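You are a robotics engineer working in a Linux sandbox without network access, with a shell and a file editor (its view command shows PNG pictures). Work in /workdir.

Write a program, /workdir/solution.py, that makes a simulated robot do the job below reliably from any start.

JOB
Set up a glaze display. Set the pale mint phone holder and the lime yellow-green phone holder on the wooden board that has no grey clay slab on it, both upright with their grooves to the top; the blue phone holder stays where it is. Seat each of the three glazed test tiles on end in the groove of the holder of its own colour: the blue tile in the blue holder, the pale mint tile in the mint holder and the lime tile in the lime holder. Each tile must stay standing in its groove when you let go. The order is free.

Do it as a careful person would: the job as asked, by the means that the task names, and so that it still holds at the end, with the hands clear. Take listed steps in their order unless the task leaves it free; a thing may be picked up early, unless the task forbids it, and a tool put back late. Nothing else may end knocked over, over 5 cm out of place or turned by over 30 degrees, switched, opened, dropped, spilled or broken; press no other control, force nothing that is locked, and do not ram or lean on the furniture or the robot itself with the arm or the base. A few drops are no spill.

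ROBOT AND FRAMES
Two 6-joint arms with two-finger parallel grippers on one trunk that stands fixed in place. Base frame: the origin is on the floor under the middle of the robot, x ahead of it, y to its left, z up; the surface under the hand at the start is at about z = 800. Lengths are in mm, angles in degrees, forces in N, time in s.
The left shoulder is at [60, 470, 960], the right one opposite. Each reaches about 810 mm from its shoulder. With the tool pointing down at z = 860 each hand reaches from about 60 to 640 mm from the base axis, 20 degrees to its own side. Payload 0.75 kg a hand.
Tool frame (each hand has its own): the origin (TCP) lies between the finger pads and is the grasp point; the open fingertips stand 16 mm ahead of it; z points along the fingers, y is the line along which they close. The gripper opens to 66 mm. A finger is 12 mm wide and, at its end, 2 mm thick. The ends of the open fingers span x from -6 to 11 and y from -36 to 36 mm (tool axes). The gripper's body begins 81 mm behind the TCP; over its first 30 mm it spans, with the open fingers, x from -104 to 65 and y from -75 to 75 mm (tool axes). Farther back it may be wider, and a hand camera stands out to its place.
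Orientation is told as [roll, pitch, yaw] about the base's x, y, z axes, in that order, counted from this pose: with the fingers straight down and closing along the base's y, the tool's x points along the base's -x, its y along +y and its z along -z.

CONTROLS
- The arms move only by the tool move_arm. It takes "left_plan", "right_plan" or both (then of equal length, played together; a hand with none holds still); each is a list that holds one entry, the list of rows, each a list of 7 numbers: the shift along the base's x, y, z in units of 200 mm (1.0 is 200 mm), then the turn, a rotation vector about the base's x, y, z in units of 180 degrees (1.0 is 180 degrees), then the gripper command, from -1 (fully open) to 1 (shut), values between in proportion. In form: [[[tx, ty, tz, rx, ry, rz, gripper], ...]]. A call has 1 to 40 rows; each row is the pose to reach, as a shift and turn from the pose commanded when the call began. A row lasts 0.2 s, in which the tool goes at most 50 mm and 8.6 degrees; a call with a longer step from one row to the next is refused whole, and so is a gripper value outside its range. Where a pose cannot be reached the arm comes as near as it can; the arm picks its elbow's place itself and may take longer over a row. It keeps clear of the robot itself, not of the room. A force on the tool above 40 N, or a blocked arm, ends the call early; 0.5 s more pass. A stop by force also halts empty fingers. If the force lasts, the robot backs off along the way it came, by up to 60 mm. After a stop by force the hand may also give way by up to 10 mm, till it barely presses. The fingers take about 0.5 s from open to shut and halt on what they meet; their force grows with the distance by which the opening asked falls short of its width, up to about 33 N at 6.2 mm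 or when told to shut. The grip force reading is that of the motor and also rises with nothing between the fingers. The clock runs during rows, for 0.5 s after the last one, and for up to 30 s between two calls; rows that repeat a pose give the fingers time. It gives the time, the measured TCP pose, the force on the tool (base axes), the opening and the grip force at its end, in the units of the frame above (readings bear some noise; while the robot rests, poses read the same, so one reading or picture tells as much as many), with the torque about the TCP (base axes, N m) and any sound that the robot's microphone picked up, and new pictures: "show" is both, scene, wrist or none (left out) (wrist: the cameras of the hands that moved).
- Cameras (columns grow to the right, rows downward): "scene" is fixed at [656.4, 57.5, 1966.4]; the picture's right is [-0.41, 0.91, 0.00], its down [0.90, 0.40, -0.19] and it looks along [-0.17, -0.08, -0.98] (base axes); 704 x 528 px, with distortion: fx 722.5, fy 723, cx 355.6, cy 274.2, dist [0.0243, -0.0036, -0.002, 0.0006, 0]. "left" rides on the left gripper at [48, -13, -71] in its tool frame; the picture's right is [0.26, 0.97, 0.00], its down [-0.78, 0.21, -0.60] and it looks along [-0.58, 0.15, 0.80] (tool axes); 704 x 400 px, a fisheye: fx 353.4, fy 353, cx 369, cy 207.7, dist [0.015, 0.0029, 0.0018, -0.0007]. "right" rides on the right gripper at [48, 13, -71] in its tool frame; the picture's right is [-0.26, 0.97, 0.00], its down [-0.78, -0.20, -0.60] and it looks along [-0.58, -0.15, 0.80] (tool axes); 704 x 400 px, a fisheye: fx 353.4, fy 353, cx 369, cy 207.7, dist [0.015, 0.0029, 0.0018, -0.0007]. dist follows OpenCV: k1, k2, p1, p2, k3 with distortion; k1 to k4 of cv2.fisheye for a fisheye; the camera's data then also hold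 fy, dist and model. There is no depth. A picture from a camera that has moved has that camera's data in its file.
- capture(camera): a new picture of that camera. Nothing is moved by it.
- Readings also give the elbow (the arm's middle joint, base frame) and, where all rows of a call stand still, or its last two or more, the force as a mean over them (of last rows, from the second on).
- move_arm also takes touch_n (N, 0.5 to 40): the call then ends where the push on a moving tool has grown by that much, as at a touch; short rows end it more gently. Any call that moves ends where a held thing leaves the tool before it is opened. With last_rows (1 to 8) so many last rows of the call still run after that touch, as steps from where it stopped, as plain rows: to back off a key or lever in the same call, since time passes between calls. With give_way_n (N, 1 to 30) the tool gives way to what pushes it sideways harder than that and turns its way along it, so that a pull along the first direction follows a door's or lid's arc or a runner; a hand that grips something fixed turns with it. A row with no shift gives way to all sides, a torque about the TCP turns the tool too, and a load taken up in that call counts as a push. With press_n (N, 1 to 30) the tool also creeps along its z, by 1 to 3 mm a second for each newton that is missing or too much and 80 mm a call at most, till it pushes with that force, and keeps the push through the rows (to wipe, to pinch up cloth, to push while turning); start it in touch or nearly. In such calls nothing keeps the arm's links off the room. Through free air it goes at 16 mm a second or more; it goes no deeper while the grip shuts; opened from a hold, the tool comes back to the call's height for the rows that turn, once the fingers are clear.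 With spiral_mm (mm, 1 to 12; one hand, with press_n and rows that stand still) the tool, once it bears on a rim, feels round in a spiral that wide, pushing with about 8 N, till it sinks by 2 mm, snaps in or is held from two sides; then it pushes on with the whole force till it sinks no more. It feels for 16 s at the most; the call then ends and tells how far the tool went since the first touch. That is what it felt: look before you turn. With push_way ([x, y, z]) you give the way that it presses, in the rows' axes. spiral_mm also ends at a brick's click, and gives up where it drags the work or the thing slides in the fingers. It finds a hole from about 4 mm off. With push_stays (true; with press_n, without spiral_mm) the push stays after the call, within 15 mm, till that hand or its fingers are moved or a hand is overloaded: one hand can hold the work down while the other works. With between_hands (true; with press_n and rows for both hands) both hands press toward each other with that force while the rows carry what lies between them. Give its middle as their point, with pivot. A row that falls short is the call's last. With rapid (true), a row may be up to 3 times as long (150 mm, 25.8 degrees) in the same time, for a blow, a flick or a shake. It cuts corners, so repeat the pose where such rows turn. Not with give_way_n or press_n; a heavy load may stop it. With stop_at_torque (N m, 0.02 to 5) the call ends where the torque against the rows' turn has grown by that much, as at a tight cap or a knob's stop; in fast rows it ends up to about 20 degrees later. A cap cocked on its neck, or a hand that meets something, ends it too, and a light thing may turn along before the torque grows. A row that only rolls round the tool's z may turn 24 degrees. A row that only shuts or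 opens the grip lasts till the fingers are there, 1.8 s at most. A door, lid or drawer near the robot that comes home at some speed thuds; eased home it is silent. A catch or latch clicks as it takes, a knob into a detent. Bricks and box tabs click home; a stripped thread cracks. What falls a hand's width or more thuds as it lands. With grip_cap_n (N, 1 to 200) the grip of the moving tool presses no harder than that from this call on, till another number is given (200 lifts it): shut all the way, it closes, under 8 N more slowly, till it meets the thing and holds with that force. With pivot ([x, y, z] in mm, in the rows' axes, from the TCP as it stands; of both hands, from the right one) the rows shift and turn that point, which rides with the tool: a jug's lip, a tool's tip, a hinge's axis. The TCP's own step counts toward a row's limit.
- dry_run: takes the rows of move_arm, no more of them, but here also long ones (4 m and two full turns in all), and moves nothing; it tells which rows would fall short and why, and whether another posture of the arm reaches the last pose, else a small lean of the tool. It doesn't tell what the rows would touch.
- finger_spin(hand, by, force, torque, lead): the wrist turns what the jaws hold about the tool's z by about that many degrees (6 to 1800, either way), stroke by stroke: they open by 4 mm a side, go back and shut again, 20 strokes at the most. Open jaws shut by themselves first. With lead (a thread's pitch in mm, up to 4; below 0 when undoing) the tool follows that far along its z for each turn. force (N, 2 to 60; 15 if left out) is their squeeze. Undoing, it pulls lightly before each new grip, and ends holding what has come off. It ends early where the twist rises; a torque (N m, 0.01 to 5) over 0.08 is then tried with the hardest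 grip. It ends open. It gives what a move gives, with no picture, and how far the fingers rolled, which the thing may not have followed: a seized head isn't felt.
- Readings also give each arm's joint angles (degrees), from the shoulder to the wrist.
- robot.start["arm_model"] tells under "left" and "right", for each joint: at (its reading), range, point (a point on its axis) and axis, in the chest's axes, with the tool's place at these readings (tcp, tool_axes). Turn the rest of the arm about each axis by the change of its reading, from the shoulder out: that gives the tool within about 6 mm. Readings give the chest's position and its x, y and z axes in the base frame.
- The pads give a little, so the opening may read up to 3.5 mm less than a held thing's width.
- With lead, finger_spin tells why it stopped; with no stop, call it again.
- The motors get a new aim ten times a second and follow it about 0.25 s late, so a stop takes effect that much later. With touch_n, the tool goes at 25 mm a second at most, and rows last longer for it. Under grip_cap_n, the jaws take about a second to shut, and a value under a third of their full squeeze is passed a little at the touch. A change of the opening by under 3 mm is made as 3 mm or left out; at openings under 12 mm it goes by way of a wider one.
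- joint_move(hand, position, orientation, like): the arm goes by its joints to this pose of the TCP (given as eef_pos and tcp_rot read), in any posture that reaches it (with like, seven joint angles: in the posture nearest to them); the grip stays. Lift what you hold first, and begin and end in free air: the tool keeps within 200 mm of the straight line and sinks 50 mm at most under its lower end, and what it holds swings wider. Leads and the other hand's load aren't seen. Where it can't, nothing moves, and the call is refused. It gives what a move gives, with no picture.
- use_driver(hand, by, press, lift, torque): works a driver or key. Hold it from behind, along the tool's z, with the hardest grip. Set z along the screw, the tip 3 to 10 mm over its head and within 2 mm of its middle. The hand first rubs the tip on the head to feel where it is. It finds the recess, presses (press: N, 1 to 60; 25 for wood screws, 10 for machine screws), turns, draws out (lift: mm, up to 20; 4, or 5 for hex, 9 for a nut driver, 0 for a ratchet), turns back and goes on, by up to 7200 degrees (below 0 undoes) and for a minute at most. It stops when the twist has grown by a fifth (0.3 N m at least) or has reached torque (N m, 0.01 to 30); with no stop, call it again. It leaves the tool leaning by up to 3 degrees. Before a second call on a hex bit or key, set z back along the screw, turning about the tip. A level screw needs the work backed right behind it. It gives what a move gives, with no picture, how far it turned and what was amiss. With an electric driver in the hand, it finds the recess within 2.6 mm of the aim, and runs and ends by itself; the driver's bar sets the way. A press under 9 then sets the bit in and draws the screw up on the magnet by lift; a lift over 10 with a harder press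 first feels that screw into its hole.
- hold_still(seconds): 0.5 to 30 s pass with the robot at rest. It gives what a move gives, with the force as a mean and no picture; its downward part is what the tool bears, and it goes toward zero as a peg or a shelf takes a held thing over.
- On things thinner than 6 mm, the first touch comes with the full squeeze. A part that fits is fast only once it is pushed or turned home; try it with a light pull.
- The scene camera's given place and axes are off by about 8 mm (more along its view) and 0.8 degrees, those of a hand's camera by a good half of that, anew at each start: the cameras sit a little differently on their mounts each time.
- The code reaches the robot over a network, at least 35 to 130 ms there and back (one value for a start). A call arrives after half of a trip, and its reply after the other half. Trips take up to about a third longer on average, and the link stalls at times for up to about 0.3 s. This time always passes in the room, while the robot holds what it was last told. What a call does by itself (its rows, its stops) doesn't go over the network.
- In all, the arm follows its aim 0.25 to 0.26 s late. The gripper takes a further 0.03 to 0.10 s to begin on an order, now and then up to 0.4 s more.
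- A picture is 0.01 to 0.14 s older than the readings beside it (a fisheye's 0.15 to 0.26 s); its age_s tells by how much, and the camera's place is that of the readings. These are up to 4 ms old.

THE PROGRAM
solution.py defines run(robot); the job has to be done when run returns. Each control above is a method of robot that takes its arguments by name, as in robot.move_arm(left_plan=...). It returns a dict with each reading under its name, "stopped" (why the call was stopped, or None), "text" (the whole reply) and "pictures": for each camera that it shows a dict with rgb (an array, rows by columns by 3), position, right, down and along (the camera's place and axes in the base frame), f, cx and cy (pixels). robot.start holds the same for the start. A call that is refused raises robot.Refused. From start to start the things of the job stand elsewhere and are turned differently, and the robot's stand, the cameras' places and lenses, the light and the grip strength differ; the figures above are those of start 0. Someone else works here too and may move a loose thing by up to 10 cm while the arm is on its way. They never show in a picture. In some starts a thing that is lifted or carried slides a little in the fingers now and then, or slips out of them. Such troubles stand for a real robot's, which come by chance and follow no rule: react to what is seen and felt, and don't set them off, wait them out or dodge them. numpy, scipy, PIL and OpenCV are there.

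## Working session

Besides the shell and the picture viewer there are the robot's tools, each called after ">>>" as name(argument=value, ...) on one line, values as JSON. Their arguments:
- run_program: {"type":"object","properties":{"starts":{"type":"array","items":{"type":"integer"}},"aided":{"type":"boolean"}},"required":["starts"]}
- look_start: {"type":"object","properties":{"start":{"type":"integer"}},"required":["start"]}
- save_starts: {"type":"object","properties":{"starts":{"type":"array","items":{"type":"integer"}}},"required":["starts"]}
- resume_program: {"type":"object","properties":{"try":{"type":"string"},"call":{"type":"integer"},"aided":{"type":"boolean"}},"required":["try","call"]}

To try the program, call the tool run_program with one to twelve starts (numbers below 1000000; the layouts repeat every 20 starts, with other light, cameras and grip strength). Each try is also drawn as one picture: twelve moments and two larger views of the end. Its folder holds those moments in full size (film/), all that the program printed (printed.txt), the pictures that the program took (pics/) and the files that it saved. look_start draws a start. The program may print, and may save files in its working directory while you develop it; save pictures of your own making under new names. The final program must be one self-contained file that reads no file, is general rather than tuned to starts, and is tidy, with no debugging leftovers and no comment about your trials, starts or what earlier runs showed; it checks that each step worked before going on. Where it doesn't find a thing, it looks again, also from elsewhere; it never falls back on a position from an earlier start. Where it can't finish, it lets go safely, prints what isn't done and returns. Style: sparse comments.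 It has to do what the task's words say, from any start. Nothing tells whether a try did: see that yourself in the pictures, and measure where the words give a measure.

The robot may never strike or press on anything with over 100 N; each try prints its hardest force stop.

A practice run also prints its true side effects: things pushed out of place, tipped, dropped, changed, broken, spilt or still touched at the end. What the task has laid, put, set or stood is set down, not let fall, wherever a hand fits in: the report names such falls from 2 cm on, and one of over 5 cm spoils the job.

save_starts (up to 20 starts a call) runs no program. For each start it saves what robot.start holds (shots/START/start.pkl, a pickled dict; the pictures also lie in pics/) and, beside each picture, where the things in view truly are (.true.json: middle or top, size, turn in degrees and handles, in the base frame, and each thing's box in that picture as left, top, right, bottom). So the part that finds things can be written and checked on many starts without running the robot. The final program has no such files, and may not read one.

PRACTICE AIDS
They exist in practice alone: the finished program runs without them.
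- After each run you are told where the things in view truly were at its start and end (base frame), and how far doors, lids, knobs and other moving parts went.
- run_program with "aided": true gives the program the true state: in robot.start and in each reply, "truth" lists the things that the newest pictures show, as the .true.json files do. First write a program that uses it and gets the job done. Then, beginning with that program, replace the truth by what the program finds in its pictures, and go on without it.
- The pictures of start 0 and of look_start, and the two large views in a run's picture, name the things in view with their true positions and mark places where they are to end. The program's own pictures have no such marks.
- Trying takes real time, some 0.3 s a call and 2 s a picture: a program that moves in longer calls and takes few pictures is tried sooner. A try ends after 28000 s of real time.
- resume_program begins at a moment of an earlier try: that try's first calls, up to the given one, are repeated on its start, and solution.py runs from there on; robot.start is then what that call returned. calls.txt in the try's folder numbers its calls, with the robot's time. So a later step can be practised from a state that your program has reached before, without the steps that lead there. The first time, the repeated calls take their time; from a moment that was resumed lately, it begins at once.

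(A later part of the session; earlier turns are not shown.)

```bash
cd /workdir && cat src/e_plan.py
```

```text
# ---------------------------------------------------------------- planning

MAP_MIDDLE, MAP_CELLS = np.array([500.0, 0.0, TABLE]), (200, 360)
CLUTTER_HEIGHT = 95.0
LEAN = 0.5 * DEG
TILE_TILTS = (42, 34, 26, 18, 50, 58)
DETOUR_COST = 3.0
Plan = collections.namedtuple("Plan", "cost hand grip opening goal")
NO_PLAN = Plan(np.inf, None, None, None, None)
BODY = np.vstack([
    lattice((30, 48, 66), (-36, -12, 12, 36), (-60, -95)),
    lattice((-30, 30), np.linspace(-75, 75, 9), (-81, -111)),
    lattice((-104, -80, -55), (-25, 0, 25), (-96, -123, -150)),
    lattice((-35, 35), (-35, 35), (-140, -170, -200, -230)),
])


@functools.lru_cache
def finger_points(opening):
    wedge, root = (solid.points for solid in finger_solids(1))
    tips, ends = wedge[[0, 1, 2, 3]], wedge[[4, 6, 5, 7]]
    points = np.vstack([tips + (ends - tips) * share for share in np.linspace(0, 1, 7)] + [root])
    points = points + Y * opening / 2
    return np.vstack([points, points * (1, -1, 1)])


def leaning(tilt, azimuth):
    """Tool axes with the fingers leaning towards the azimuth; the camera is below them if tilt > 0."""
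    return turn(Z * azimuth) @ turn(-Y * tilt) @ DOWN


def pinch(point, axes):
    """The tool's pose with the fingertips at a point."""
    return frame(point - axes @ FINGERTIP, axes)


def look_pose(grasp):
    return grasp @ frame((18, 0, -75))


def retreat_pose(release):
    return release @ frame((0, 0, -50))


class Planner:
    """Chooses grips and goals, and leads the hands over a height map of the table."""

    def __init__(self, world):
        self.world = world
        self.clutter = np.zeros([2 * n + 1 for n in MAP_CELLS], np.uint8)

    @staticmethod
    def cells(points):
        cells = np.round((points[..., :2] - MAP_MIDDLE[:2]) / CELL).astype(int) + MAP_CELLS
        return np.clip(cells, 0, 2 * np.array(MAP_CELLS))

    def note_clutter(self, picture):
        """Whatever covers the table and is not one of the job's things counts as tall."""
        world = self.world
        known = picture.cover(world.board.solids, inverse(world.camera_pose("scene")) @ world.pose(world.board))
        known = grown(known | world.hidden(picture, "scene", None), 3)
        covered = (~picture.bare & (known == 0)).astype(np.uint8)
        clutter = world.top_view(picture, "scene", covered, MAP_MIDDLE + Z * 45, MAP_CELLS)
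        clutter[:self.cells(world.pose(world.board)[:3, 3] - X * 200)[0]] = 0
        self.clutter = grown(1 - grown(1 - clutter, 10), 13)

    def heights(self, skip, margin):
        heights = np.full(self.clutter.shape, TABLE, np.float32)
        heights[:self.cells(X * 185)[0]] = TABLE + 36
        for arm in self.world.arms.values():
            cv2.circle(heights, self.cells(arm.linkage.shoulder)[::-1].tolist(), int(100 / CELL), TABLE + 110, -1)
        shapes = [place(self.world.pose(thing), solid.points) for thing in self.world.things
                  if thing.origin is not None and thing.hand is None and thing not in skip
                  for solid in thing.solids]
        for points in sorted(shapes, key=lambda points: points[:, 2].max()):
            rim = cv2.convexHull(self.cells(points)[:, ::-1].astype(np.int32))
            cv2.fillConvexPoly(heights, rim, float(points[:, 2].max()))
        return grown(heights, int(margin / CELL))

    def gaps(self, heights, points):
        return points[:, 2] - heights[tuple(self.cells(points).T)]

    def strain(self, hand, pose):
        """Grows as a joint nears its end or the arm its full stretch; infinite out of reach."""
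        angles = self.world.angles_for(hand, pose)
        if angles is None:
            return np.inf
        _, shoulder, elbow, forearm, wrist, roll = angles / DEG
        room = np.array([64 - shoulder, (elbow - 34) * 0.7, 165 - elbow, 169 - abs(forearm), wrist - 16, 119 - wrist,
                         169 - abs(roll)])
        return np.exp(-room / 10).sum() if room.min() > 0 else np.inf

    def cost(self, hand, poses, fingers, heights):
        total = 0
        for pose in poses:
            total += self.strain(hand, pose)
            if total == np.inf:
                break
            body, tips = place(pose, BODY), place(pose, fingers)
            gap = self.gaps(heights, body).min()
            if gap < 8 or self.gaps(heights, tips).min() < -1:
                return np.inf
            points = np.vstack([body, tips])
            depth = (self.clutter[tuple(self.cells(points).T)] * (TABLE + CLUTTER_HEIGHT - points[:, 2])).max()
            total += 3 * np.exp(-gap / 8) + 3 * np.clip(depth / 25, 0, 1)
        return total

    def holder_grips(self, holder):
        """Grips on a roll, one finger in the groove: (cost, tool in the holder's axes, opening)."""
        for roll, extra in (("big", 0), ("small", 2.5)):
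            start, end, height = HOLDERS[holder.colour][roll]
            for side, along, across in itertools.product((1, -1), (0, -14, 14, -28, 28, -40, 40),
                                                         (0, -8, 8, -15, 15, -23, 23)):
                axes = turn(Y * across * DEG) @ leaning(along * DEG, side * np.pi / 2)
                point = np.array([(start + end) / 2, 0, height / 2]) + axes[:, 2] * (5 if roll == "big" else 2)
                yield extra + ((along + 10) / 40) ** 2 + (across / 14) ** 2, pinch(point, axes), end - start + 14

    @staticmethod
    def tile_grips(tilts=TILE_TILTS):
        """Grips across the width, with the fingers leaning towards the end that is to go down."""
        for end, tilt in itertools.product((0, np.pi), tilts):
            point = np.array([-13 * np.clip(tilt / 26, -1, 1), 0, 5 * np.sin(abs(tilt) * DEG) - TILE_SIZE[2] / 2])
            grip = frame(axes=turn(Z * end)) @ pinch(point, leaning(tilt * DEG, 0))
            yield ((tilt - tilts[0]) / 18) ** 2, grip, OPENING

    def holder_goals(self, holder, heights):
        """Free places on the board, best at its near corners and turned so that a tile is easy to seat."""
        world = self.world
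        board = world.pose(world.board)
        others = [world.pose(other) for other in (*world.holders.values(), *world.tiles.values())
                  if other is not holder and other.origin is not None and not other.groove]
        goals = []
        for x, y, yaw in itertools.product((-56, 0, 56), (-97, -50, 0, 50, 97), range(0, 360, 90)):
            pose = board @ flat_pose(x, y, BOARD_SIZE[2], yaw * DEG)
            rim = place(pose, lattice(np.linspace(-41, 41, 5), np.linspace(-38, 38, 5), [0]))
            if all(np.abs(place(inverse(other), rim)[:, :2]).max(1).min() > 49 for other in others):
                _, grip, opening = next(self.tile_grips())
                seating = min(extra + self.cost(hand, [seat @ grip], finger_points(opening), heights)
                              for extra, seat in self.seats(holder.colour, pose, grip) for hand in HANDS)
                away = np.linalg.norm(pose[:2, 3] - world.pose(holder)[:2, 3])
                goals.append(((x + 56) / 30 + (97 - abs(y)) / 20 + (yaw % 180) / 90 + away / 100 + seating, pose))
        return sorted(goals, key=lambda goal: goal[0])[:14]

    @staticmethod
    def seats(colour, holder_pose, grip):
        """The tile's poses in its groove, with the end down that the fingers lean to; the big roll is best."""
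        return [(1 - side, holder_pose @ seat_pose(colour, side, LEAN, np.sign(grip[0, 2]))) for side in (1, -1)]

    def spare_places(self, tile):
        """Places for a tile on the bare table, the nearest first."""
        heights = self.heights([tile], 60) + grown(self.clutter, 24)
        spots = lattice(np.arange(260, 501, 40), np.arange(-400, 401, 40), [TABLE + TILE_SIZE[2] / 2])
        spots = spots[heights[tuple(self.cells(spots).T)] == TABLE]
        return sorted(spots, key=lambda spot: np.linalg.norm(spot - self.world.pose(tile)[:3, 3]))

    def picks(self, pose, grips, heights):
        picks = []
        for hand, (extra, grip, opening) in itertools.product(HANDS, grips):
            if np.linalg.norm(pose[:3, 3] - self.world.arms[hand].linkage.shoulder) < 780:
                cost = self.cost(hand, [pose @ grip, look_pose(pose @ grip)], finger_points(opening), heights)
                picks.append(Plan(cost + extra, hand, grip, opening, None))
        return sorted(picks, key=lambda pick: pick.cost)[:60]

    def best_pair(self, picks, goals_for, heights):
        best = NO_PLAN
        for pick in picks:
            for extra, goal in goals_for(pick.grip):
                if pick.cost + extra < best.cost:
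                    release = goal @ pick.grip
                    poses = [release, shifted(release, Z * 45), retreat_pose(release)]
                    cost = pick.cost + extra + self.cost(pick.hand, poses, finger_points(pick.opening), heights)
                    best = min(best, pick._replace(cost=cost, goal=goal), key=lambda plan: plan.cost)
        return best

    def seating(self, tile, pose, heights):
        seats = functools.partial(self.seats, tile.colour, self.world.pose(self.world.holders[tile.colour]))
        return self.best_pair(self.picks(pose, self.tile_grips(), heights), seats, heights)

    def detour(self, tile, heights):
        """A way to lay the tile where a good grip for seating it can be had."""
        goals = []
        for spot, yaw in itertools.product(self.spare_places(tile)[:60:4], np.arange(6) * 30 * DEG):
            pose, away = flat_pose(*spot, yaw), np.linalg.norm(spot - self.world.pose(tile)[:3, 3])
            cost = self.seating(tile, pose, heights).cost + away / 150 + DETOUR_COST
            goals += [(cost, pose), (cost, pose @ flat_pose(0, 0, 0, np.pi))]
        goals.sort(key=lambda goal: goal[0])
        picks = self.picks(self.world.pose(tile), self.tile_grips((12, 0, 19, 26, -14, 42, -28)), heights)
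        return self.best_pair(picks, lambda grip: goals[:40], heights)

    def plan(self, thing):
        """The best way to take a thing and to put it where it belongs, or on its way there."""
        pose, heights = self.world.pose(thing), self.heights([thing], 5)
        if thing.kind == "holder":
            goals = self.holder_goals(thing, heights)
            plan = self.best_pair(self.picks(pose, self.holder_grips(thing), heights), lambda grip: goals, heights)
        else:
            plan = self.seating(thing, pose, heights)
            if plan.cost > DETOUR_COST + 2:
                plan = min(plan, self.detour(thing, heights), key=lambda plan: plan.cost)
        if plan.hand is None:
            raise Trouble(f"no way to take the {thing.name} and set it in place")
        return plan

    def views(self, point, distance, hands, azimuths, slants):
        """Merit, hand and pose for each way to look at the point: along an azimuth, at a zenith angle and tilt."""
        heights = self.heights([], 20)
        for hand, (zenith, tilt), azimuth in itertools.product(hands, np.radians(slants), azimuths):
            axes = leaning(tilt, azimuth + np.pi * (tilt < 0))
            eye = point + distance * turn(Z * azimuth) @ turn(-Y * zenith) @ Z
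            pose = frame(eye - axes @ (self.world.mounts[hand][:3, 3] * (1, 0, 1)), axes)
            cost = self.cost(hand, [shifted(pose, -Z * 15)], finger_points(OPENING), heights)
            if cost < np.inf:
                yield -cost - zenith - abs(azimuth - azimuths[0]) / 2.5 - hands.index(hand) / 2, hand, pose

    def view(self, point, distance, hands=HANDS):
        """A hand and a pose for it from which its camera sees the point from above."""
        azimuths = np.radians([0, -25, 25, -50, 50, -75, 75])
        views = list(self.views(point, distance, hands, azimuths, ((0, -36), (10, -46), (20, -56))))
        if not views:
            raise Trouble("no hand can look there")
        return best_of(views)[1:]

    def side_views(self, seat, hands):
        """Hands and poses that see a standing tile's glaze, best from the side, where its lean shows."""
        heading, views = np.arctan2(-seat[1, 2], -seat[0, 2]), []
        for extra, asides in ((0, (40, 28, 52)), (0, (-40, -28, -52)), (2, (0, 12, -12))):
            found = self.views(seat[:3, 3] + Z * 30, 190, hands, heading + np.radians(asides), ((48, -62), (48, 12)))
            merit, hand, pose = best_of([(-np.inf, None, None), *found])
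            views.append((extra - merit, hand, pose))
        return [(hand, pose) for _, hand, pose in sorted(views, key=lambda view: view[0]) if hand]

    def carried(self, hand):
        """Points of a hand and of what it holds, in the tool's axes."""
        world = self.world
        return np.vstack([BODY, finger_points(world.arms[hand].width)] + [
            place(world.own_pose(thing), thing.points) for thing in world.things if thing.hand == hand])

    def cleared(self, hand, pose, margin):
        """The pose, raised till hand and load are clear of everything below."""
        gap = self.gaps(self.heights([], 20), place(pose, self.carried(hand))).min()
        return shifted(pose, Z * max(margin - gap, 0))

    def route(self, hand, end, margin):
        """Readings from here to the end, straight in the joints, with the shoulder lifting where needed."""
        world, arm, points = self.world, self.world.arms[hand], self.carried(hand)
        heights = np.maximum(self.heights([], 20), self.clutter * np.float32(TABLE + CLUTTER_HEIGHT))
        fine = np.linspace(arm.angles, end, 13)
        poses = [arm.linkage.forward(angles)[0] for angles in fine]
        changes = np.array([difference(*pair) for pair in zip(poses, poses[1:])]).reshape(-1, 2, 3)
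        count = int(12 * (np.linalg.norm(changes, axis=2).max(0) / (28, 6.5 * DEG)).max()) + 2
        path = np.linspace(arm.angles, end, count + 1)
        levels = np.linspace(*(world.hand_pose(hand, angles)[2, 3] for angles in (arm.angles, end)), count + 1)
        lifts = np.zeros(count + 1)
        for k in range(1, count):
            for _ in range(3):
                pose = world.hand_pose(hand, path[k] - np.eye(6)[1] * lifts[k])
                need = max(margin - self.gaps(heights, place(pose, points)).min(), levels[k] - pose[2, 3])
                lifts[k] += need / max(np.linalg.norm(pose[:2, 3] - arm.linkage.shoulder[:2]), 200)
        order = np.arange(count + 1)
        lifts = (lifts - 3 * DEG * np.maximum(np.abs(order - order[:, None]) - 1, 0)).max(1)
        rise = [arm.angles - np.eye(6)[1] * lift for lift in np.arange(0, lifts[0], 3 * DEG)[1:]]
        fall = [end - np.eye(6)[1] * lift for lift in np.arange(0, max(lifts[-1], 1e-6), 3 * DEG)[::-1]]
        return rise + list(path - np.eye(6)[1] * lifts[:, None]) + fall
```

```bash
cd /workdir && cat src/f_job.py
```

```text
# ---------------------------------------------------------------- the job

GAP = 3.0
UPRIGHT, PROPPED = 14 * DEG, 36 * DEG


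class Job:
    def __init__(self, robot):
        self.robot = robot
        self.arms = {hand: Arm(robot, hand) for hand in HANDS}
        self.world = World(robot.start, self.arms)
        self.planner = Planner(self.world)
        self.out = set()
        self.calibrated, self.examined = set(), set()
        self.sides, self.leans, self.checked = {}, {}, set()
        self.taken_at = None

    # ---- moving

    def angles_for(self, hand, pose):
        angles = self.world.angles_for(hand, pose)
        limits = self.arms[hand].linkage.limits
        if angles is None or (angles < limits[:, 0]).any() or (angles > limits[:, 1]).any():
            raise Trouble(f"a pose is out of the {hand} arm's reach")
        return angles

    def travel(self, hand, pose, margin=25):
        for other in self.out - {hand}:
            self.park(other)
        self.out.add(hand)
        self.arms[hand].follow(self.planner.route(hand, self.angles_for(hand, pose), margin))

    def slide(self, hand, pose, free=True, step=12):
        """Moves the tool in a straight line."""
        start = self.world.hand_pose(hand)
        change = difference(pose, start)
        count = int(max(np.linalg.norm(change[:3]) / step, np.linalg.norm(change[3:]) / (4 * DEG))) + 1
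        path = [self.angles_for(hand, nudged(start, change * (k + 1) / count)) for k in range(count)]
        self.arms[hand].follow(path, free)

    def reach(self, hand, pose, within=1.5):
        """Goes to the pose, then trims the miss sideways; small steps in height only stick and slip."""
        self.slide(hand, pose)
        for _ in range(2):
            miss = difference(pose, self.world.hand_pose(hand))
            if np.linalg.norm(miss[:2]) < within and abs(miss[2]) < 4 and np.linalg.norm(miss[3:]) < DEG:
                return
            self.slide(hand, shifted(pose, -Z * miss[2] * (abs(miss[2]) < 4)))

    def touch_down(self, hand, pose, early=0):
        """Lowers the tool to the pose and on till it is held up, then takes the pressure off."""
        for depth in range(4 - early, 18, 4):
            self.slide(hand, shifted(pose, -Z * depth), free=False, step=4)
            if self.world.hand_pose(hand)[2, 3] > pose[2, 3] - depth + (3.5 if depth > 0 else 6):
                self.arms[hand].relax()
                return
        raise Trouble("nothing was felt below the hand")

    def rest_angles(self, hand):
        linkage = self.arms[hand].linkage
        azimuth = np.sign(linkage.shoulder[1]) * 35 * DEG
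        return linkage.solve(frame(linkage.shoulder + turn(Z * azimuth) @ (290, 0, 50), leaning(0, azimuth)))

    def park(self, hand):
        self.arms[hand].follow(self.planner.route(hand, self.rest_angles(hand), 30))
        self.out.discard(hand)

    # ---- looking

    def picture(self, camera):
        if camera in self.arms:
            self.world.advance(camera)
        return Picture(self.robot.capture(camera=camera)["pictures"][camera])

    def fit(self, picture, camera, reach):
        """Fits all known things; returns the share of each one's outline that was found."""
        things = [thing for thing in self.world.things
                  if thing.origin is not None and thing.hand in (None, camera) and not thing.groove]
        return dict(zip(things, self.world.fit(picture, camera, things, reach)))

    def spot(self, picture, camera, thing, score):
        """Looks for a thing that lies anywhere within reach, and notes it if it has moved."""
        world = self.world
        merit, pose = best_of(world.search(picture, camera, thing, score, np.array([490, 0, TABLE]),
                                           (320, 520), np.arange(-90, 90, 15) * DEG))
        merit, pose = best_of(world.search(picture, camera, thing, score, world.resting(thing, pose[:3, 3]),
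                                           30, yaw_of(pose) + np.arange(-12, 13, 3) * DEG))
        if merit > 0.65 and not self.stays(thing, pose):
            self.relocate(thing, pose)
        return merit > 0.65

    def survey(self):
        """Brings all places up to date from the scene camera, with both arms out of the way."""
        for hand in list(self.out):
            self.park(hand)
        world, picture = self.world, self.picture("scene")
        if not self.spot(picture, "scene", world.board, world.board.match(picture)) and world.board.origin is None:
            return
        missing = [thing for thing in world.things[1:] if not self.spot(picture, "scene", thing, thing.match(picture))]
        board = picture.cover(world.board.solids, inverse(world.camera_pose("scene")) @ world.pose(world.board))
        for tile in missing:
            if tile.kind == "tile" and not tile.groove:
                self.spot(picture, "scene", tile, np.maximum(tile.match(picture), picture.glare) * (board == 0))
        self.fit(picture, "scene", 6)
        self.planner.note_clutter(picture)

    def stays(self, thing, pose):
        if thing.origin is None or thing.groove:
            return False
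        known, period = self.world.pose(thing), np.pi / 2 if thing.kind == "holder" else np.pi
        twist = (yaw_of(pose) - yaw_of(known) + period / 2) % period - period / 2
        return np.linalg.norm(pose[:3, 3] - known[:3, 3]) < 10 and abs(twist) < 14 * DEG

    def relocate(self, thing, pose):
        """Notes that a thing lies elsewhere, or with no pose that it is lost."""
        self.world.put(thing, pose)
        self.examined.discard(thing)
        self.leans.pop(thing, None)
        self.checked.clear()
        tile = self.world.tiles.get(thing.colour)
        if pose is None and tile and tile.groove is thing:
            self.relocate(tile, None)

    def sweep(self, thing):
        """Looks over the table with the hands' cameras."""
        for x, y in itertools.product((480, 310), (0, -280, 280)):
            hand, pose = self.planner.view(np.array([x, y, TABLE]), 300)
            self.travel(hand, pose)
            picture = self.picture(hand)
            if self.spot(picture, hand, thing, thing.match(picture)):
                return
        raise Trouble(f"the {thing.name} is not in view")

    def calibrate(self, hand):
        """Looks down on the board: the fingers tell the camera's mount, the board the arm's errors."""
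        world = self.world
        self.travel(*self.planner.view(world.pose(world.board)[:3, 3] - X * 15, 205, [hand]))
        picture = self.picture(hand)
        if world.fit(picture, hand, world.finger_things(hand), 40).min() < 0.2:
            raise Trouble(f"the {hand} fingers were not seen")
        world.fit(picture, hand, [world.board], 70)
        self.calibrated.add(hand)
        if world.holders["blue"].origin is not None:
            self.find(picture, hand, world.holders["blue"])

    def find(self, picture, hand, thing):
        """Finds a thing near its supposed place in a hand's picture, and which way a holder faces."""
        world, pose = self.world, self.world.pose(thing)
        score, middle = thing.score(picture), world.resting(thing, pose[:3, 3])
        turns = yaw_of(pose) + np.arange(4 if thing.kind == "holder" else 1) * np.pi / 2
        poses = [best_of(world.search(picture, hand, thing, score, middle, 40, yaw + np.arange(-21, 22, 3) * DEG))[1]
                 for yaw in turns]
        world.choose(picture, hand, thing, poses)
        if self.fit(picture, hand, 20)[thing] < 0.5:
            self.relocate(thing, None)
            raise Trouble(f"the {thing.name} is not where it was")
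        self.examined.add(thing)

    def examine(self, holder):
        hand, pose = self.planner.view(self.world.pose(holder)[:3, 3], 190)
        self.travel(hand, pose)
        self.find(self.picture(hand), hand, holder)

    def load(self, hand):
        return next((thing for thing in self.world.things if thing.hand == hand), None)

    def track(self, hand, thing, reach=14):
        """Looks again, and makes sure that the thing and the hand's load are where they are thought to be."""
        world, picture, load = self.world, self.picture(hand), self.load(hand)
        if load and self.arms[hand].width < 12:
            raise Trouble(f"the {hand} hand has lost its load")
        if load and load.kind == "tile":
            world.follow_slide(picture, load)
        elif load:
            world.doubt(load, IN_HAND)
        if thing is not load:
            world.doubt(thing, SETTLED)
        shares = self.fit(picture, hand, reach)
        for each in (thing, load or thing):
            if shares[each] < 0.4:
                self.examined.discard(each)
                raise Trouble(f"the {each.name} is not where it should be")

    def judge(self, tile):
        """Looks how a tile stands in its groove, from more than one side if need be."""
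        world, holder = self.world, tile.groove
        side, hands = self.sides[tile], sorted(HANDS, key=lambda hand: hand not in self.out)
        middle, poses = world.pose(holder) @ seat_pose(tile.colour, side, 0), groove_poses(tile.colour, side)
        self.leans.pop(tile, None)
        for hand, pose in self.planner.side_views(middle, hands):
            self.travel(hand, pose)
            picture = self.picture(hand)
            world.doubt(holder, SETTLED)
            if self.fit(picture, hand, 24)[holder] < 0.4:
                continue
            share, pose = best_of(zip(world.evidence(picture, hand, tile, poses)[1], poses))
            if share > 0.68:
                world.put(tile, pose, groove=holder)
                self.leans[tile] = tilt_of(pose[:3, 0])
                self.checked.add(tile)
                return
        raise Trouble(f"the {tile.name} was not seen in its groove")

    # ---- handling

    def approach(self, thing):
        """Brings a hand before the thing and returns the plan for it."""
        world, plan = self.world, self.planner.plan(thing)
        for _ in range(4):
            hand = plan.hand
            self.travel(hand, look_pose(world.pose(thing) @ plan.grip))
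            if thing.groove:
                self.track(hand, thing.groove, 20)
            else:
                self.find(self.picture(hand), hand, thing)
            plan = self.planner.plan(thing)
            miss = difference(look_pose(world.pose(thing) @ plan.grip), world.hand_pose(hand))
            if plan.hand == hand and np.linalg.norm(miss[:3]) < 45 and np.linalg.norm(miss[3:]) < 22 * DEG:
                return plan
        raise Trouble(f"the {thing.name} could not be approached")

    def take(self, thing):
        world, plan = self.world, self.approach(thing)
        hand, arm, groove = plan.hand, self.arms[plan.hand], thing.groove
        flat = thing.kind == "tile" and not groove
        self.checked.clear()
        self.leans.pop(thing, None)
        arm.opening = plan.opening
        grasp = world.pose(thing) @ plan.grip
        self.slide(hand, shifted(grasp, Z * 14) if flat else grasp @ frame((0, 0, -34)))
        self.track(hand, groove or thing)
        if flat:
            self.touch_down(hand, world.pose(thing) @ plan.grip)
        else:
            self.reach(hand, world.pose(thing) @ plan.grip, 3)
        self.track(hand, groove or thing)
        held = inverse(world.hand_pose(hand)) @ world.pose(thing)
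        arm.grip(0)
        if abs(arm.width - (TILE_SIZE[1] if thing.kind == "tile" else plan.opening - 14)) > 6:
            raise Trouble(f"the grip on the {thing.name} is {arm.width:.0f} mm wide")
        # Shutting squares the thing up between the fingers.
        planned = inverse(plan.grip)
        world.put(thing, nudged(planned, difference(held, planned) * (1, 0, 1, 0, 1, 0)), IN_HAND, hand)
        self.taken_at = None if groove else world.hand_pose(hand)
        lengthwise = world.pose(thing)[:3, 0]
        way = lengthwise * np.sign(lengthwise[2]) if groove and tilt_of(lengthwise) < 60 * DEG else Z
        self.slide(hand, shifted(world.hand_pose(hand), way * 24), step=5)
        self.track(hand, thing)
        return plan

    def let_go(self, thing):
        """Opens, draws the hand back and returns where the thing was left."""
        hand, pose = thing.hand, self.world.pose(thing)
        arm = self.arms[hand]
        self.world.put(thing, pose)
        arm.ease_open(OPENING if thing.kind == "tile" else min(arm.width + 13, OPENING))
        self.slide(hand, retreat_pose(self.world.hand_pose(hand)), step=8)
        arm.opening = OPENING
        return pose

    def lay(self, thing, goal):
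        world, hand = self.world, thing.hand
        self.travel(hand, shifted(goal, Z * 26) @ inverse(world.own_pose(thing)), 24)
        self.taken_at = goal @ inverse(world.own_pose(thing))
        self.track(hand, thing)
        self.touch_down(hand, goal @ inverse(world.own_pose(thing)))
        pose = self.let_go(thing)
        world.put(thing, flat_pose(*world.resting(thing, pose[:3, 3]), yaw_of(pose)))
        self.track(hand, thing)

    def stand(self, tile, goal):
        """Lowers the tile in the middle of the groove and stands it upright, with a roll close behind it."""
        world, planner, hand, holder = self.world, self.planner, tile.hand, self.world.holders[tile.colour]
        seat = inverse(world.pose(holder)) @ goal
        homeward = unit((self.arms[hand].linkage.shoulder - goal[:3, 3]) * (1, 1, 0))

        def release(height, gap=4.5):
            above = shifted(seat, (gap * np.sign(seat[0, 2]), 0, height))
            return world.pose(holder) @ above @ inverse(world.own_pose(tile))

        # Beside the holder, the whole tile shows against other colours.
        self.travel(hand, planner.cleared(hand, shifted(release(62), homeward * 85), 24), 24)
        self.track(hand, tile)
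        if planner.gaps(planner.heights([], 0), place(release(0), BODY)).min() < 2:
            raise Trouble(f"the {tile.name} has slid too far in the fingers")
        self.travel(hand, release(50), 13)
        for _ in range(3):
            self.track(hand, holder, 20)
            for height in (38, 13):
                self.reach(hand, release(height))
                self.track(hand, holder)
            self.slide(hand, release(5, GAP), step=3)
            self.touch_down(hand, release(0, GAP))
            self.track(hand, holder)
            miss = difference(inverse(world.pose(holder)) @ world.pose(tile), seat)
            if miss[2] < 4 and np.linalg.norm(miss[3:5]) < 4.5 * DEG:
                break
            self.slide(hand, shifted(world.hand_pose(hand), Z * 40), step=6)
        else:
            raise Trouble(f"the {tile.name} does not go into its groove")
        self.let_go(tile)
        world.put(tile, seat, groove=holder)
        self.sides[tile] = np.sign(seat[0, 2])
        self.judge(tile)
        # It is looked at once more at the end, when it has had time to slip.
        self.checked.discard(tile)

    def set_holder(self, holder):
        self.lay(holder, self.take(holder).goal)

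    def seat_tile(self, tile):
        goal = self.take(tile).goal
        if tilt_of(goal[:3, 2]) < 20 * DEG:
            self.lay(tile, goal)
        else:
            self.stand(tile, goal)

    def put_down(self, thing):
        """Sets a held thing back by feel; a tile out of a groove goes onto the bare table."""
        hand, pose = thing.hand, self.taken_at
        if pose is None:
            pick = Plan(0, hand, inverse(self.world.own_pose(thing)), OPENING, None)
            goals = [(k / 4, flat_pose(*spot, yaw)) for k, spot in enumerate(self.planner.spare_places(thing)[:12])
                     for yaw in np.arange(12) * 30 * DEG]
            goal = self.planner.best_pair([pick], lambda grip: goals, self.planner.heights([], 5)).goal
            if goal is None:
                raise Trouble(f"no room to put the {thing.name} down")
            pose = goal @ pick.grip
        self.travel(hand, shifted(pose, Z * 34), 30)
        self.touch_down(hand, pose, early=24)
        self.let_go(thing)

    def free(self, hand):
        """Gets a hand empty and out of the way after a step that failed."""
        world, arm = self.world, self.arms[hand]
        held = self.load(hand)
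        if held and arm.width > 12:
            self.put_down(held)
        elif held:
            self.slide(hand, shifted(world.hand_pose(hand), Z * 50))
        elif self.planner.gaps(self.planner.heights([], 20), place(world.hand_pose(hand), FINGERTIP[None]))[0] < 15:
            if arm.opening == 0:
                arm.grip(min(arm.width + 13, OPENING))
            self.slide(hand, retreat_pose(world.hand_pose(hand)))
        if held:
            self.relocate(held, None)
        arm.opening = OPENING
        self.park(hand)

    def recover(self):
        for _ in range(3):
            try:
                for hand in list(self.out):
                    self.free(hand)
                return
            except Trouble as trouble:
                print(trouble)

    # ---- what is next

    def placed(self, holder):
        return holder.origin is not None and self.world.on_board(place(self.world.pose(holder), holder.points))

    def steps(self):
        """The steps that are left and can be taken now, in order, each with the number of tries it gets."""
        world = self.world
        if world.board.origin is None:
            yield self.sweep, world.board, 2
            return
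        yield from ((self.calibrate, hand, 3) for hand in HANDS if hand not in self.calibrated)
        for colour in ("mint", "lime", "blue"):
            holder = world.holders[colour]
            if holder.origin is None:
                yield self.sweep, holder, 3
            elif not self.placed(holder) and colour != "blue":
                yield self.set_holder, holder, 8
        for tile in sorted(world.tiles.values(), key=lambda tile: self.leans.get(tile, np.pi) < UPRIGHT):
            holder = world.holders[tile.colour]
            if holder.origin is None or not (self.placed(holder) or tile.colour == "blue"):
                continue
            if holder not in self.examined:
                yield self.examine, holder, 6
            elif tile.origin is None:
                yield self.sweep, tile, 3
            elif not tile.groove:
                yield self.seat_tile, tile, 9
            elif tile in self.leans and self.leans[tile] > UPRIGHT:
                yield self.seat_tile, tile, 4 if self.leans[tile] < PROPPED else 9
            elif tile not in self.checked:
                yield self.judge, tile, 5

    def work(self):
        for hand, arm in self.arms.items():
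            arm.jump(self.rest_angles(hand))
        tries = collections.Counter()
        while True:
            self.survey()
            steps = [(step, subject) for step, subject, most in self.steps() if tries[step, subject] < most]
            if not steps:
                return
            step, subject = steps[0]
            tries[step, subject] += 1
            try:
                step(subject)
            except Trouble as trouble:
                print(trouble)
                self.recover()

    def report(self):
        undone = [f"the {holder.name} is not on the board" for holder in self.world.holders.values()
                  if not self.placed(holder)]
        undone += [f"the {tile.name} does not stand in its groove" for tile in self.world.tiles.values()
                   if self.leans.get(tile, np.pi) > PROPPED]
        print("Not done: " + "; ".join(undone) if undone else "The display is set up.")


def run(robot):
    job = Job(robot)
    try:
        job.work()
    except Trouble as trouble:
        print(trouble)
        job.recover()
    job.report()
```

```bash
cd /workdir && cat dev/build.py dev/e.py dev/wrap.py dev/ov.py dev/h.py dev/t8.py
```

```text
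import glob,sys
src=''.join(open(f).read() for f in sorted(glob.glob('/workdir/src/*.py')))
extra=''.join('\n\n'+open(f).read() for f in sys.argv[1:])
open('/workdir/solution.py','w').write(src+extra)
open('/workdir/dev/S.py','w').write(src)
def sub(f,a,b):
    f='/workdir/src/'+[x for x in __import__('os').listdir('/workdir/src') if x[0]==f][0]
    s=open(f).read(); assert s.count(a)==1,(f,s.count(a),a); open(f,'w').write(s.replace(a,b))
def cut(f,a,b,new):
    f='/workdir/src/'+[x for x in __import__('os').listdir('/workdir/src') if x[0]==f][0]
    s=open(f).read(); i=s.index(a); j=s.index(b,i); open(f,'w').write(s[:i]+new+s[j:])
import pickle, time, traceback, builtins
_LOG=[]
def _p(*a,show=False):
    t=' '.join(str(x) for x in a); _LOG.append(t)
    if show: builtins.print(t[:170])
def print(*a,**k): _p(*a,show=True)
np.set_printoptions(suppress=True,linewidth=220,precision=1)
_N={'ware board':'wood board','blue phone holder':'blue holder','lime green phone holder':'lime holder','mint phone holder':'mint holder','blue test tile':'blue tile','lime test tile':'lime tile','mint test tile':'mint tile'}
class _R:
    def __init__(s,r): s.r=r; s.start=r.start; s.Refused=r.Refused; s.n=0; s.truth=r.start.get('truth'); s.last=r.start; s.log=[]
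    def __getattr__(s,k):
        def f(**kw):
            s.n+=1; o=getattr(s.r,k)(**kw); s.log.append((k,kw,o))
            if o.get('truth'): s.truth=o['truth']
            if k!='capture': s.last=o
            if o.get('stopped'): _p('   !!',s.n,o['stopped'],show=True)
            return o
        return f
def _wrap(cls,name,after=None,before=None):
    o=getattr(cls,name)
    def f(s,*a,**k):
        if before: before(s,*a,**k)
        r=o(s,*a,**k)
        if after: after(s,r,*a,**k)
        return r
    setattr(cls,name,f)
_run=run
def run(robot):
    R=_R(robot); snaps=[]
    def fit(J,r,pic,cam,*a):
        W=J.world; im=pic.data['rgb'].copy(); v=inverse(W.camera_pose(cam))
        for t in list(r)+[t for t in W.things if t.groove]+(W.finger_things(cam) if cam in J.arms else []):
            for u in pic.contour(t,v@W.pose(t))[2]: cv2.circle(im,(int(round(u[0]*8)),int(round(u[1]*8))),6,(255,0,0),-1,cv2.LINE_AA,3)
        cv2.putText(im,f'{R.n} {cam}',(5,20),0,.7,(255,255,0),2); cv2.imwrite(f'o{R.n:03d}.jpg',im[:,:,::-1])
        _p(f'  [{R.n}] fit {cam}',' '.join(f'{t.colour[0]}{t.kind[0]}:{x:.2f}' for t,x in r.items() if x>0),'wob',W.mean[W.wobble[cam]]*[1,1,1,57,57,57] if cam in J.arms else '')
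        T={_N[x['name']]:x for x in R.truth or [] if 'centre' in x and x['name'] in _N}
        for t in r:
            if t.hand or (t.kind!='board' and r[t]>0 and cam!='scene' and np.linalg.norm(place(v,W.pose(t)[:3,3]))<220):
                p=W.pose(t); c=place(p,(t.points.max(0)+t.points.min(0))/2); x=T.get(t.name)
                _p('      ',t.name,'H' if t.hand else '',c,'yaw %.1f tilt %.1f'%(yaw_of(p)/DEG,np.degrees(np.arccos(p[2,2]))),'z0 %.1f'%place(p,t.points)[:,2].min(),(f"| err {c-x['centre']} yaw {x['yaw']} tilt {x['tilt']} z0 {x['foot_top_z'][0]}" if x else ''),('own '+str(W.mean[t.state]*[1,1,1,57,57,57]) if t.hand else ''))
    def judge(J,r,t):
        x=[x for x in R.truth or [] if _N.get(x['name'])==t.name]
        _p(f'  [{R.n}] judge',t.name,'lean %.0f'%np.degrees(J.leans[t]),'at',t.origin[:2,3],'true',[90-y['tilt'] for y in x],show=True)
    def letgo(J,t):
        x=[x for x in R.truth or [] if _N.get(x['name'])==t.name]; y=[x for x in R.truth or [] if _N.get(x['name'])==t.colour+' holder']
        if t.kind=='tile' and x and y and x[0]['tilt']>45:
            W=J.world; p=inverse(W.pose(W.holders[t.colour]))@W.pose(t); q=turn(-Z*y[0]['yaw']*DEG)@(np.array(x[0]['centre'])-y[0]['centre'])
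            _p(f'  [{R.n}] release',t.name,'est lean %.1f'%np.degrees(np.arcsin(p[2,2])),'at',p[:3,3],'true lean',90-x[0]['tilt'],'at',q[:2],x[0]['foot_top_z'][0],show=True)
    _wrap(Job,'let_go',before=letgo)
    _wrap(Job,'judge',judge)
    def snap(J,r,cam):
        W=J.world; snaps.append(dict(n=R.n,cam=cam,mean=W.mean.copy(),cov=W.covariance.copy(),things=[(t.origin,t.hand) for t in W.things],arms={h:(a.angles,a.width) for h,a in J.arms.items()},seen=dict(W.seen_at),grooves=[bool(t.groove) for t in W.things],cmd={h:(a.command,a.learnt.copy(),a.opening) for h,a in J.arms.items()},clutter=np.packbits(J.planner.clutter)))
    def follow(A,r,path,free=True):
        d=difference(A.linkage.forward(A.angles)[0],A.linkage.forward(path[-1])[0])
        _p(f'  [{R.n}] {A.hand[0]} t={R.last["time"]} n={len(path)}','' if free else 'PRESS','miss',d[:3],d[3:]/DEG,'q',np.round(A.angles/DEG),'F',R.last[A.hand+'_ft_force'],'w',A.width)
    _wrap(Job,'fit',fit); _wrap(Job,'picture',snap); _wrap(Arm,'follow',follow)
    _wrap(Arm,'grip',lambda A,r,o:_p(f'  [{R.n}] grip',o,A.width,R.last[A.hand+'_grasp_force']))
    global best_of
    ob=best_of
    def best_of(m):
        m=list(m)
        if __import__('sys')._getframe(1).f_code.co_name=='choose': _p('   choose',[round(float(x[0]),2) for x in m])
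        return ob(m)
    _wrap(Planner,'plan',lambda P,r,t,*a:_p('   plan',t.name,r.hand,'cost %.2f'%r.cost,'tool z',(P.world.pose(t)@r.grip)[:3,2].round(2).tolist(),'goal',r.goal[:3,3]))
    for n in('set_holder','seat_tile','calibrate','survey','recover','sweep','examine','lay','put_down'):
        if hasattr(Job,n): _wrap(Job,n,before=lambda J,*a,n=n:_p('==',n,*[getattr(x,'name',x) for x in a[:1]],'call',R.n,show=n in('sweep','examine','put_down') or (n=='lay' and a[0].kind=='tile')))
    _wrap(Job,'calibrate',lambda J,r,h:_p('   mount',J.world.mean[J.world.mount_state[h]]*[1,1,1,57,57,57]))
    oi=Trouble.__init__
    def ti(s,*a): oi(s,f'[{R.n}] '+a[0])
    Trouble.__init__=ti
    t0=time.process_time()
    try: _run(R)
    except Exception: builtins.print(traceback.format_exc()[-1500:])
    _p('cpu %.0f calls %d'%(time.process_time()-t0,R.n),'final tilts',[(x['name'][:4],x['tilt']) for x in R.truth or [] if x['name'] in _N and 'tile' in x['name']],show=True)
    open('log.txt','w').write('\n'.join(_LOG))
    pickle.dump((robot.start,R.log,snaps),open('log.pkl','wb'))
import sys,glob,cv2; sys.path.insert(0,'dev')
from mont import mont
# usage: ov.py [scale] run_start:from-to ...
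args=sys.argv[1:]; scale=None
if ':' not in args[0]: scale=float(args.pop(0))
fs=[]
for a in args:
    r,rng=a.split(':'); n,s=r.split('_'); run=f'runs/{int(n):03d}_start{s}'
    for part in rng.split(','):
        lo,hi=(part.split('-')*2)[:2]
        fs+=[f for f in sorted(glob.glob(run+'/o*.jpg')) if int(lo)<=int(f.split('/o')[-1][:-4])<=int(hi)]
ims=[cv2.imread(f)[:,:,::-1] for f in fs]; ims=[cv2.resize(i,(533,400)) if i.shape[0]>400 else i for i in ims]
n=len(ims); mont(ims,1 if n==1 else 2 if n<=4 else 3 if n<=12 else 4,'view/a.png',scale or (1 if n<=4 else .75 if n<=12 else .55))
import sys,pickle,json,time; sys.path.insert(0,'/workdir/dev')
import numpy as np, cv2
from S import *
import S
from mont import mont,lab
np.set_printoptions(suppress=True,linewidth=200,precision=2)
NAMES={'ware board':'wood board','blue phone holder':'blue holder','lime green phone holder':'lime holder','mint phone holder':'mint holder','blue test tile':'blue tile','lime test tile':'lime tile','mint test tile':'mint tile'}
def truth(t):
    t=t['things'] if isinstance(t,dict) else t
    out={}
    for x in t:
        if 'centre' in x and x['name'] in NAMES:
            n=NAMES[x['name']]; z=x['foot_top_z'][0]+(3.5 if 'tile' in n else 0)
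            out[n]=flat_pose(x['centre'][0],x['centre'][1],z,np.radians(x['yaw']+(90 if 'board' in n else 0)))
    return out
class FA:
    def __init__(s,st,h): s.h=h; s.linkage=Linkage(st,h); s.read(st)
    def read(s,r): s.angles=np.radians(r[s.h+'_joint angles'])[JOINTS]; s.width=r[s.h+'_gripper_width']
def overlay(W,pic,cam,things,col=(255,0,0),im=None):
    im=pic.data['rgb'].copy() if im is None else im
    v=inverse(W.camera_pose(cam))
    for t in things:
        if t.origin is None: continue
        px=pic.contour(t,v@W.pose(t))[2]
        for u in px: cv2.circle(im,(int(round(u[0]*8)),int(round(u[1]*8))),7,col,-1,cv2.LINE_AA,3)
    return im
import glob
_C={}
def load(run):
    n,st=run.split('_')
    if run not in _C: _C[run]=pickle.load(open(f'/workdir/runs/{int(n):03d}_start{st}/log.pkl','rb'))
    return _C[run]
class FR:
    def __init__(s,st): s.start=st; s.reply=st
    def capture(s,camera): return s.reply
def restore(run,n):
    st,L,sn=load(run); s=[x for x in sn if x['n']==n][0]; J=Job(FR(st)); W=J.world
    W.mean,W.covariance=s['mean'].copy(),s['cov'].copy(); W.seen_at=dict(s['seen'])
    for t,(o,h) in zip(W.things,s['things']): t.origin,t.hand=o,h
    for h,(a,w) in s['arms'].items(): J.arms[h].angles,J.arms[h].width=a,w
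    for t,g in zip(W.things,s.get('grooves',[])): t.groove=W.holders[t.colour] if g else None
    J.robot.reply=L[n-1][2]
    return J,Picture(L[n-1][2]['pictures'][s['cam']]),s['cam']
def gray(a): return np.repeat(np.clip((a+1)*127.5,0,255).astype(np.uint8)[...,None],3,2)
from h import *
for s in range(20):
    st=pickle.load(open(f'shots/{s}/start.pkl','rb')); J=Job(FR(st)); W=J.world; T=truth(json.load(open(f'shots/{s}/pics/000_scene.true.json')))
    for t in W.things: W.put(t,T[t.name],spreads((1,1,.1),(.1,.1,1)))
    pic=Picture(st['pictures']['scene']); J.fit(pic,'scene',25); J.planner.note_clutter(pic); J.planner.clutter[:int(580/2.5)]=0
    out=[]; t0=time.time()
    for h in []:
        try:
            _,p=J.planner.view(W.pose(W.board)[:3,3]-X*15,205,[h]); out.append('v%.0f'%(W.angles_for(h,p)[2]/DEG))
        except Trouble: out.append('NOVIEW')
    for t in [W.holders['mint'],W.holders['lime'],*W.tiles.values()]:
        for k in range(3):
            try:
                p=J.planner.plan(t); g=W.pose(t)@p.grip
                e=[W.angles_for(p.hand,x)[2]/DEG for x in (g,p.goal@p.grip)]
                out.append(f"{p.hand[0]} {p.cost:.1f} t{np.degrees(np.arccos(-g[2,2])):.0f} e{min(e):.0f}"+(f" {yaw_of(p.goal)/DEG:.0f}" if t.kind=='holder' else '')); W.put(t,p.goal)
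                if t.kind=='holder': break
                if tilt_of(p.goal[:3,2])>.5:
                    H=W.holders[t.colour]; seat=inverse(W.pose(H))@p.goal; side=np.sign(seat[0,2])
                    W.put(t,seat_pose(t.colour,side,(29 if side>0 else 42)*DEG),groove=H)
                    try: out[-1]+=' re%.1f'%J.planner.plan(t).cost
                    except Trouble: out[-1]+=' reNONE'
                    W.put(t,seat,groove=H)
                    V=J.planner.side_views(p.goal,[p.hand]+[x for x in HANDS if x!=p.hand])
                    az=lambda h,v:np.degrees(np.arctan(np.divide(*(inverse(p.goal)@v@W.mounts[h])[1:3,3])))
                    out[-1]+=' j'+','.join(f"{h[0]}{'L' if v[2,0]<0 else 'H'}{az(h,v):.0f}" for h,v in V)+('' if side>0 else ' SMALL')
                    break
                out[-1]+=' DETOUR'
            except Trouble as e: out.append('NONE'); break
    print(s,round(time.time()-t0,1),' | '.join(out).replace('.]',']').replace('. ',' '))
```

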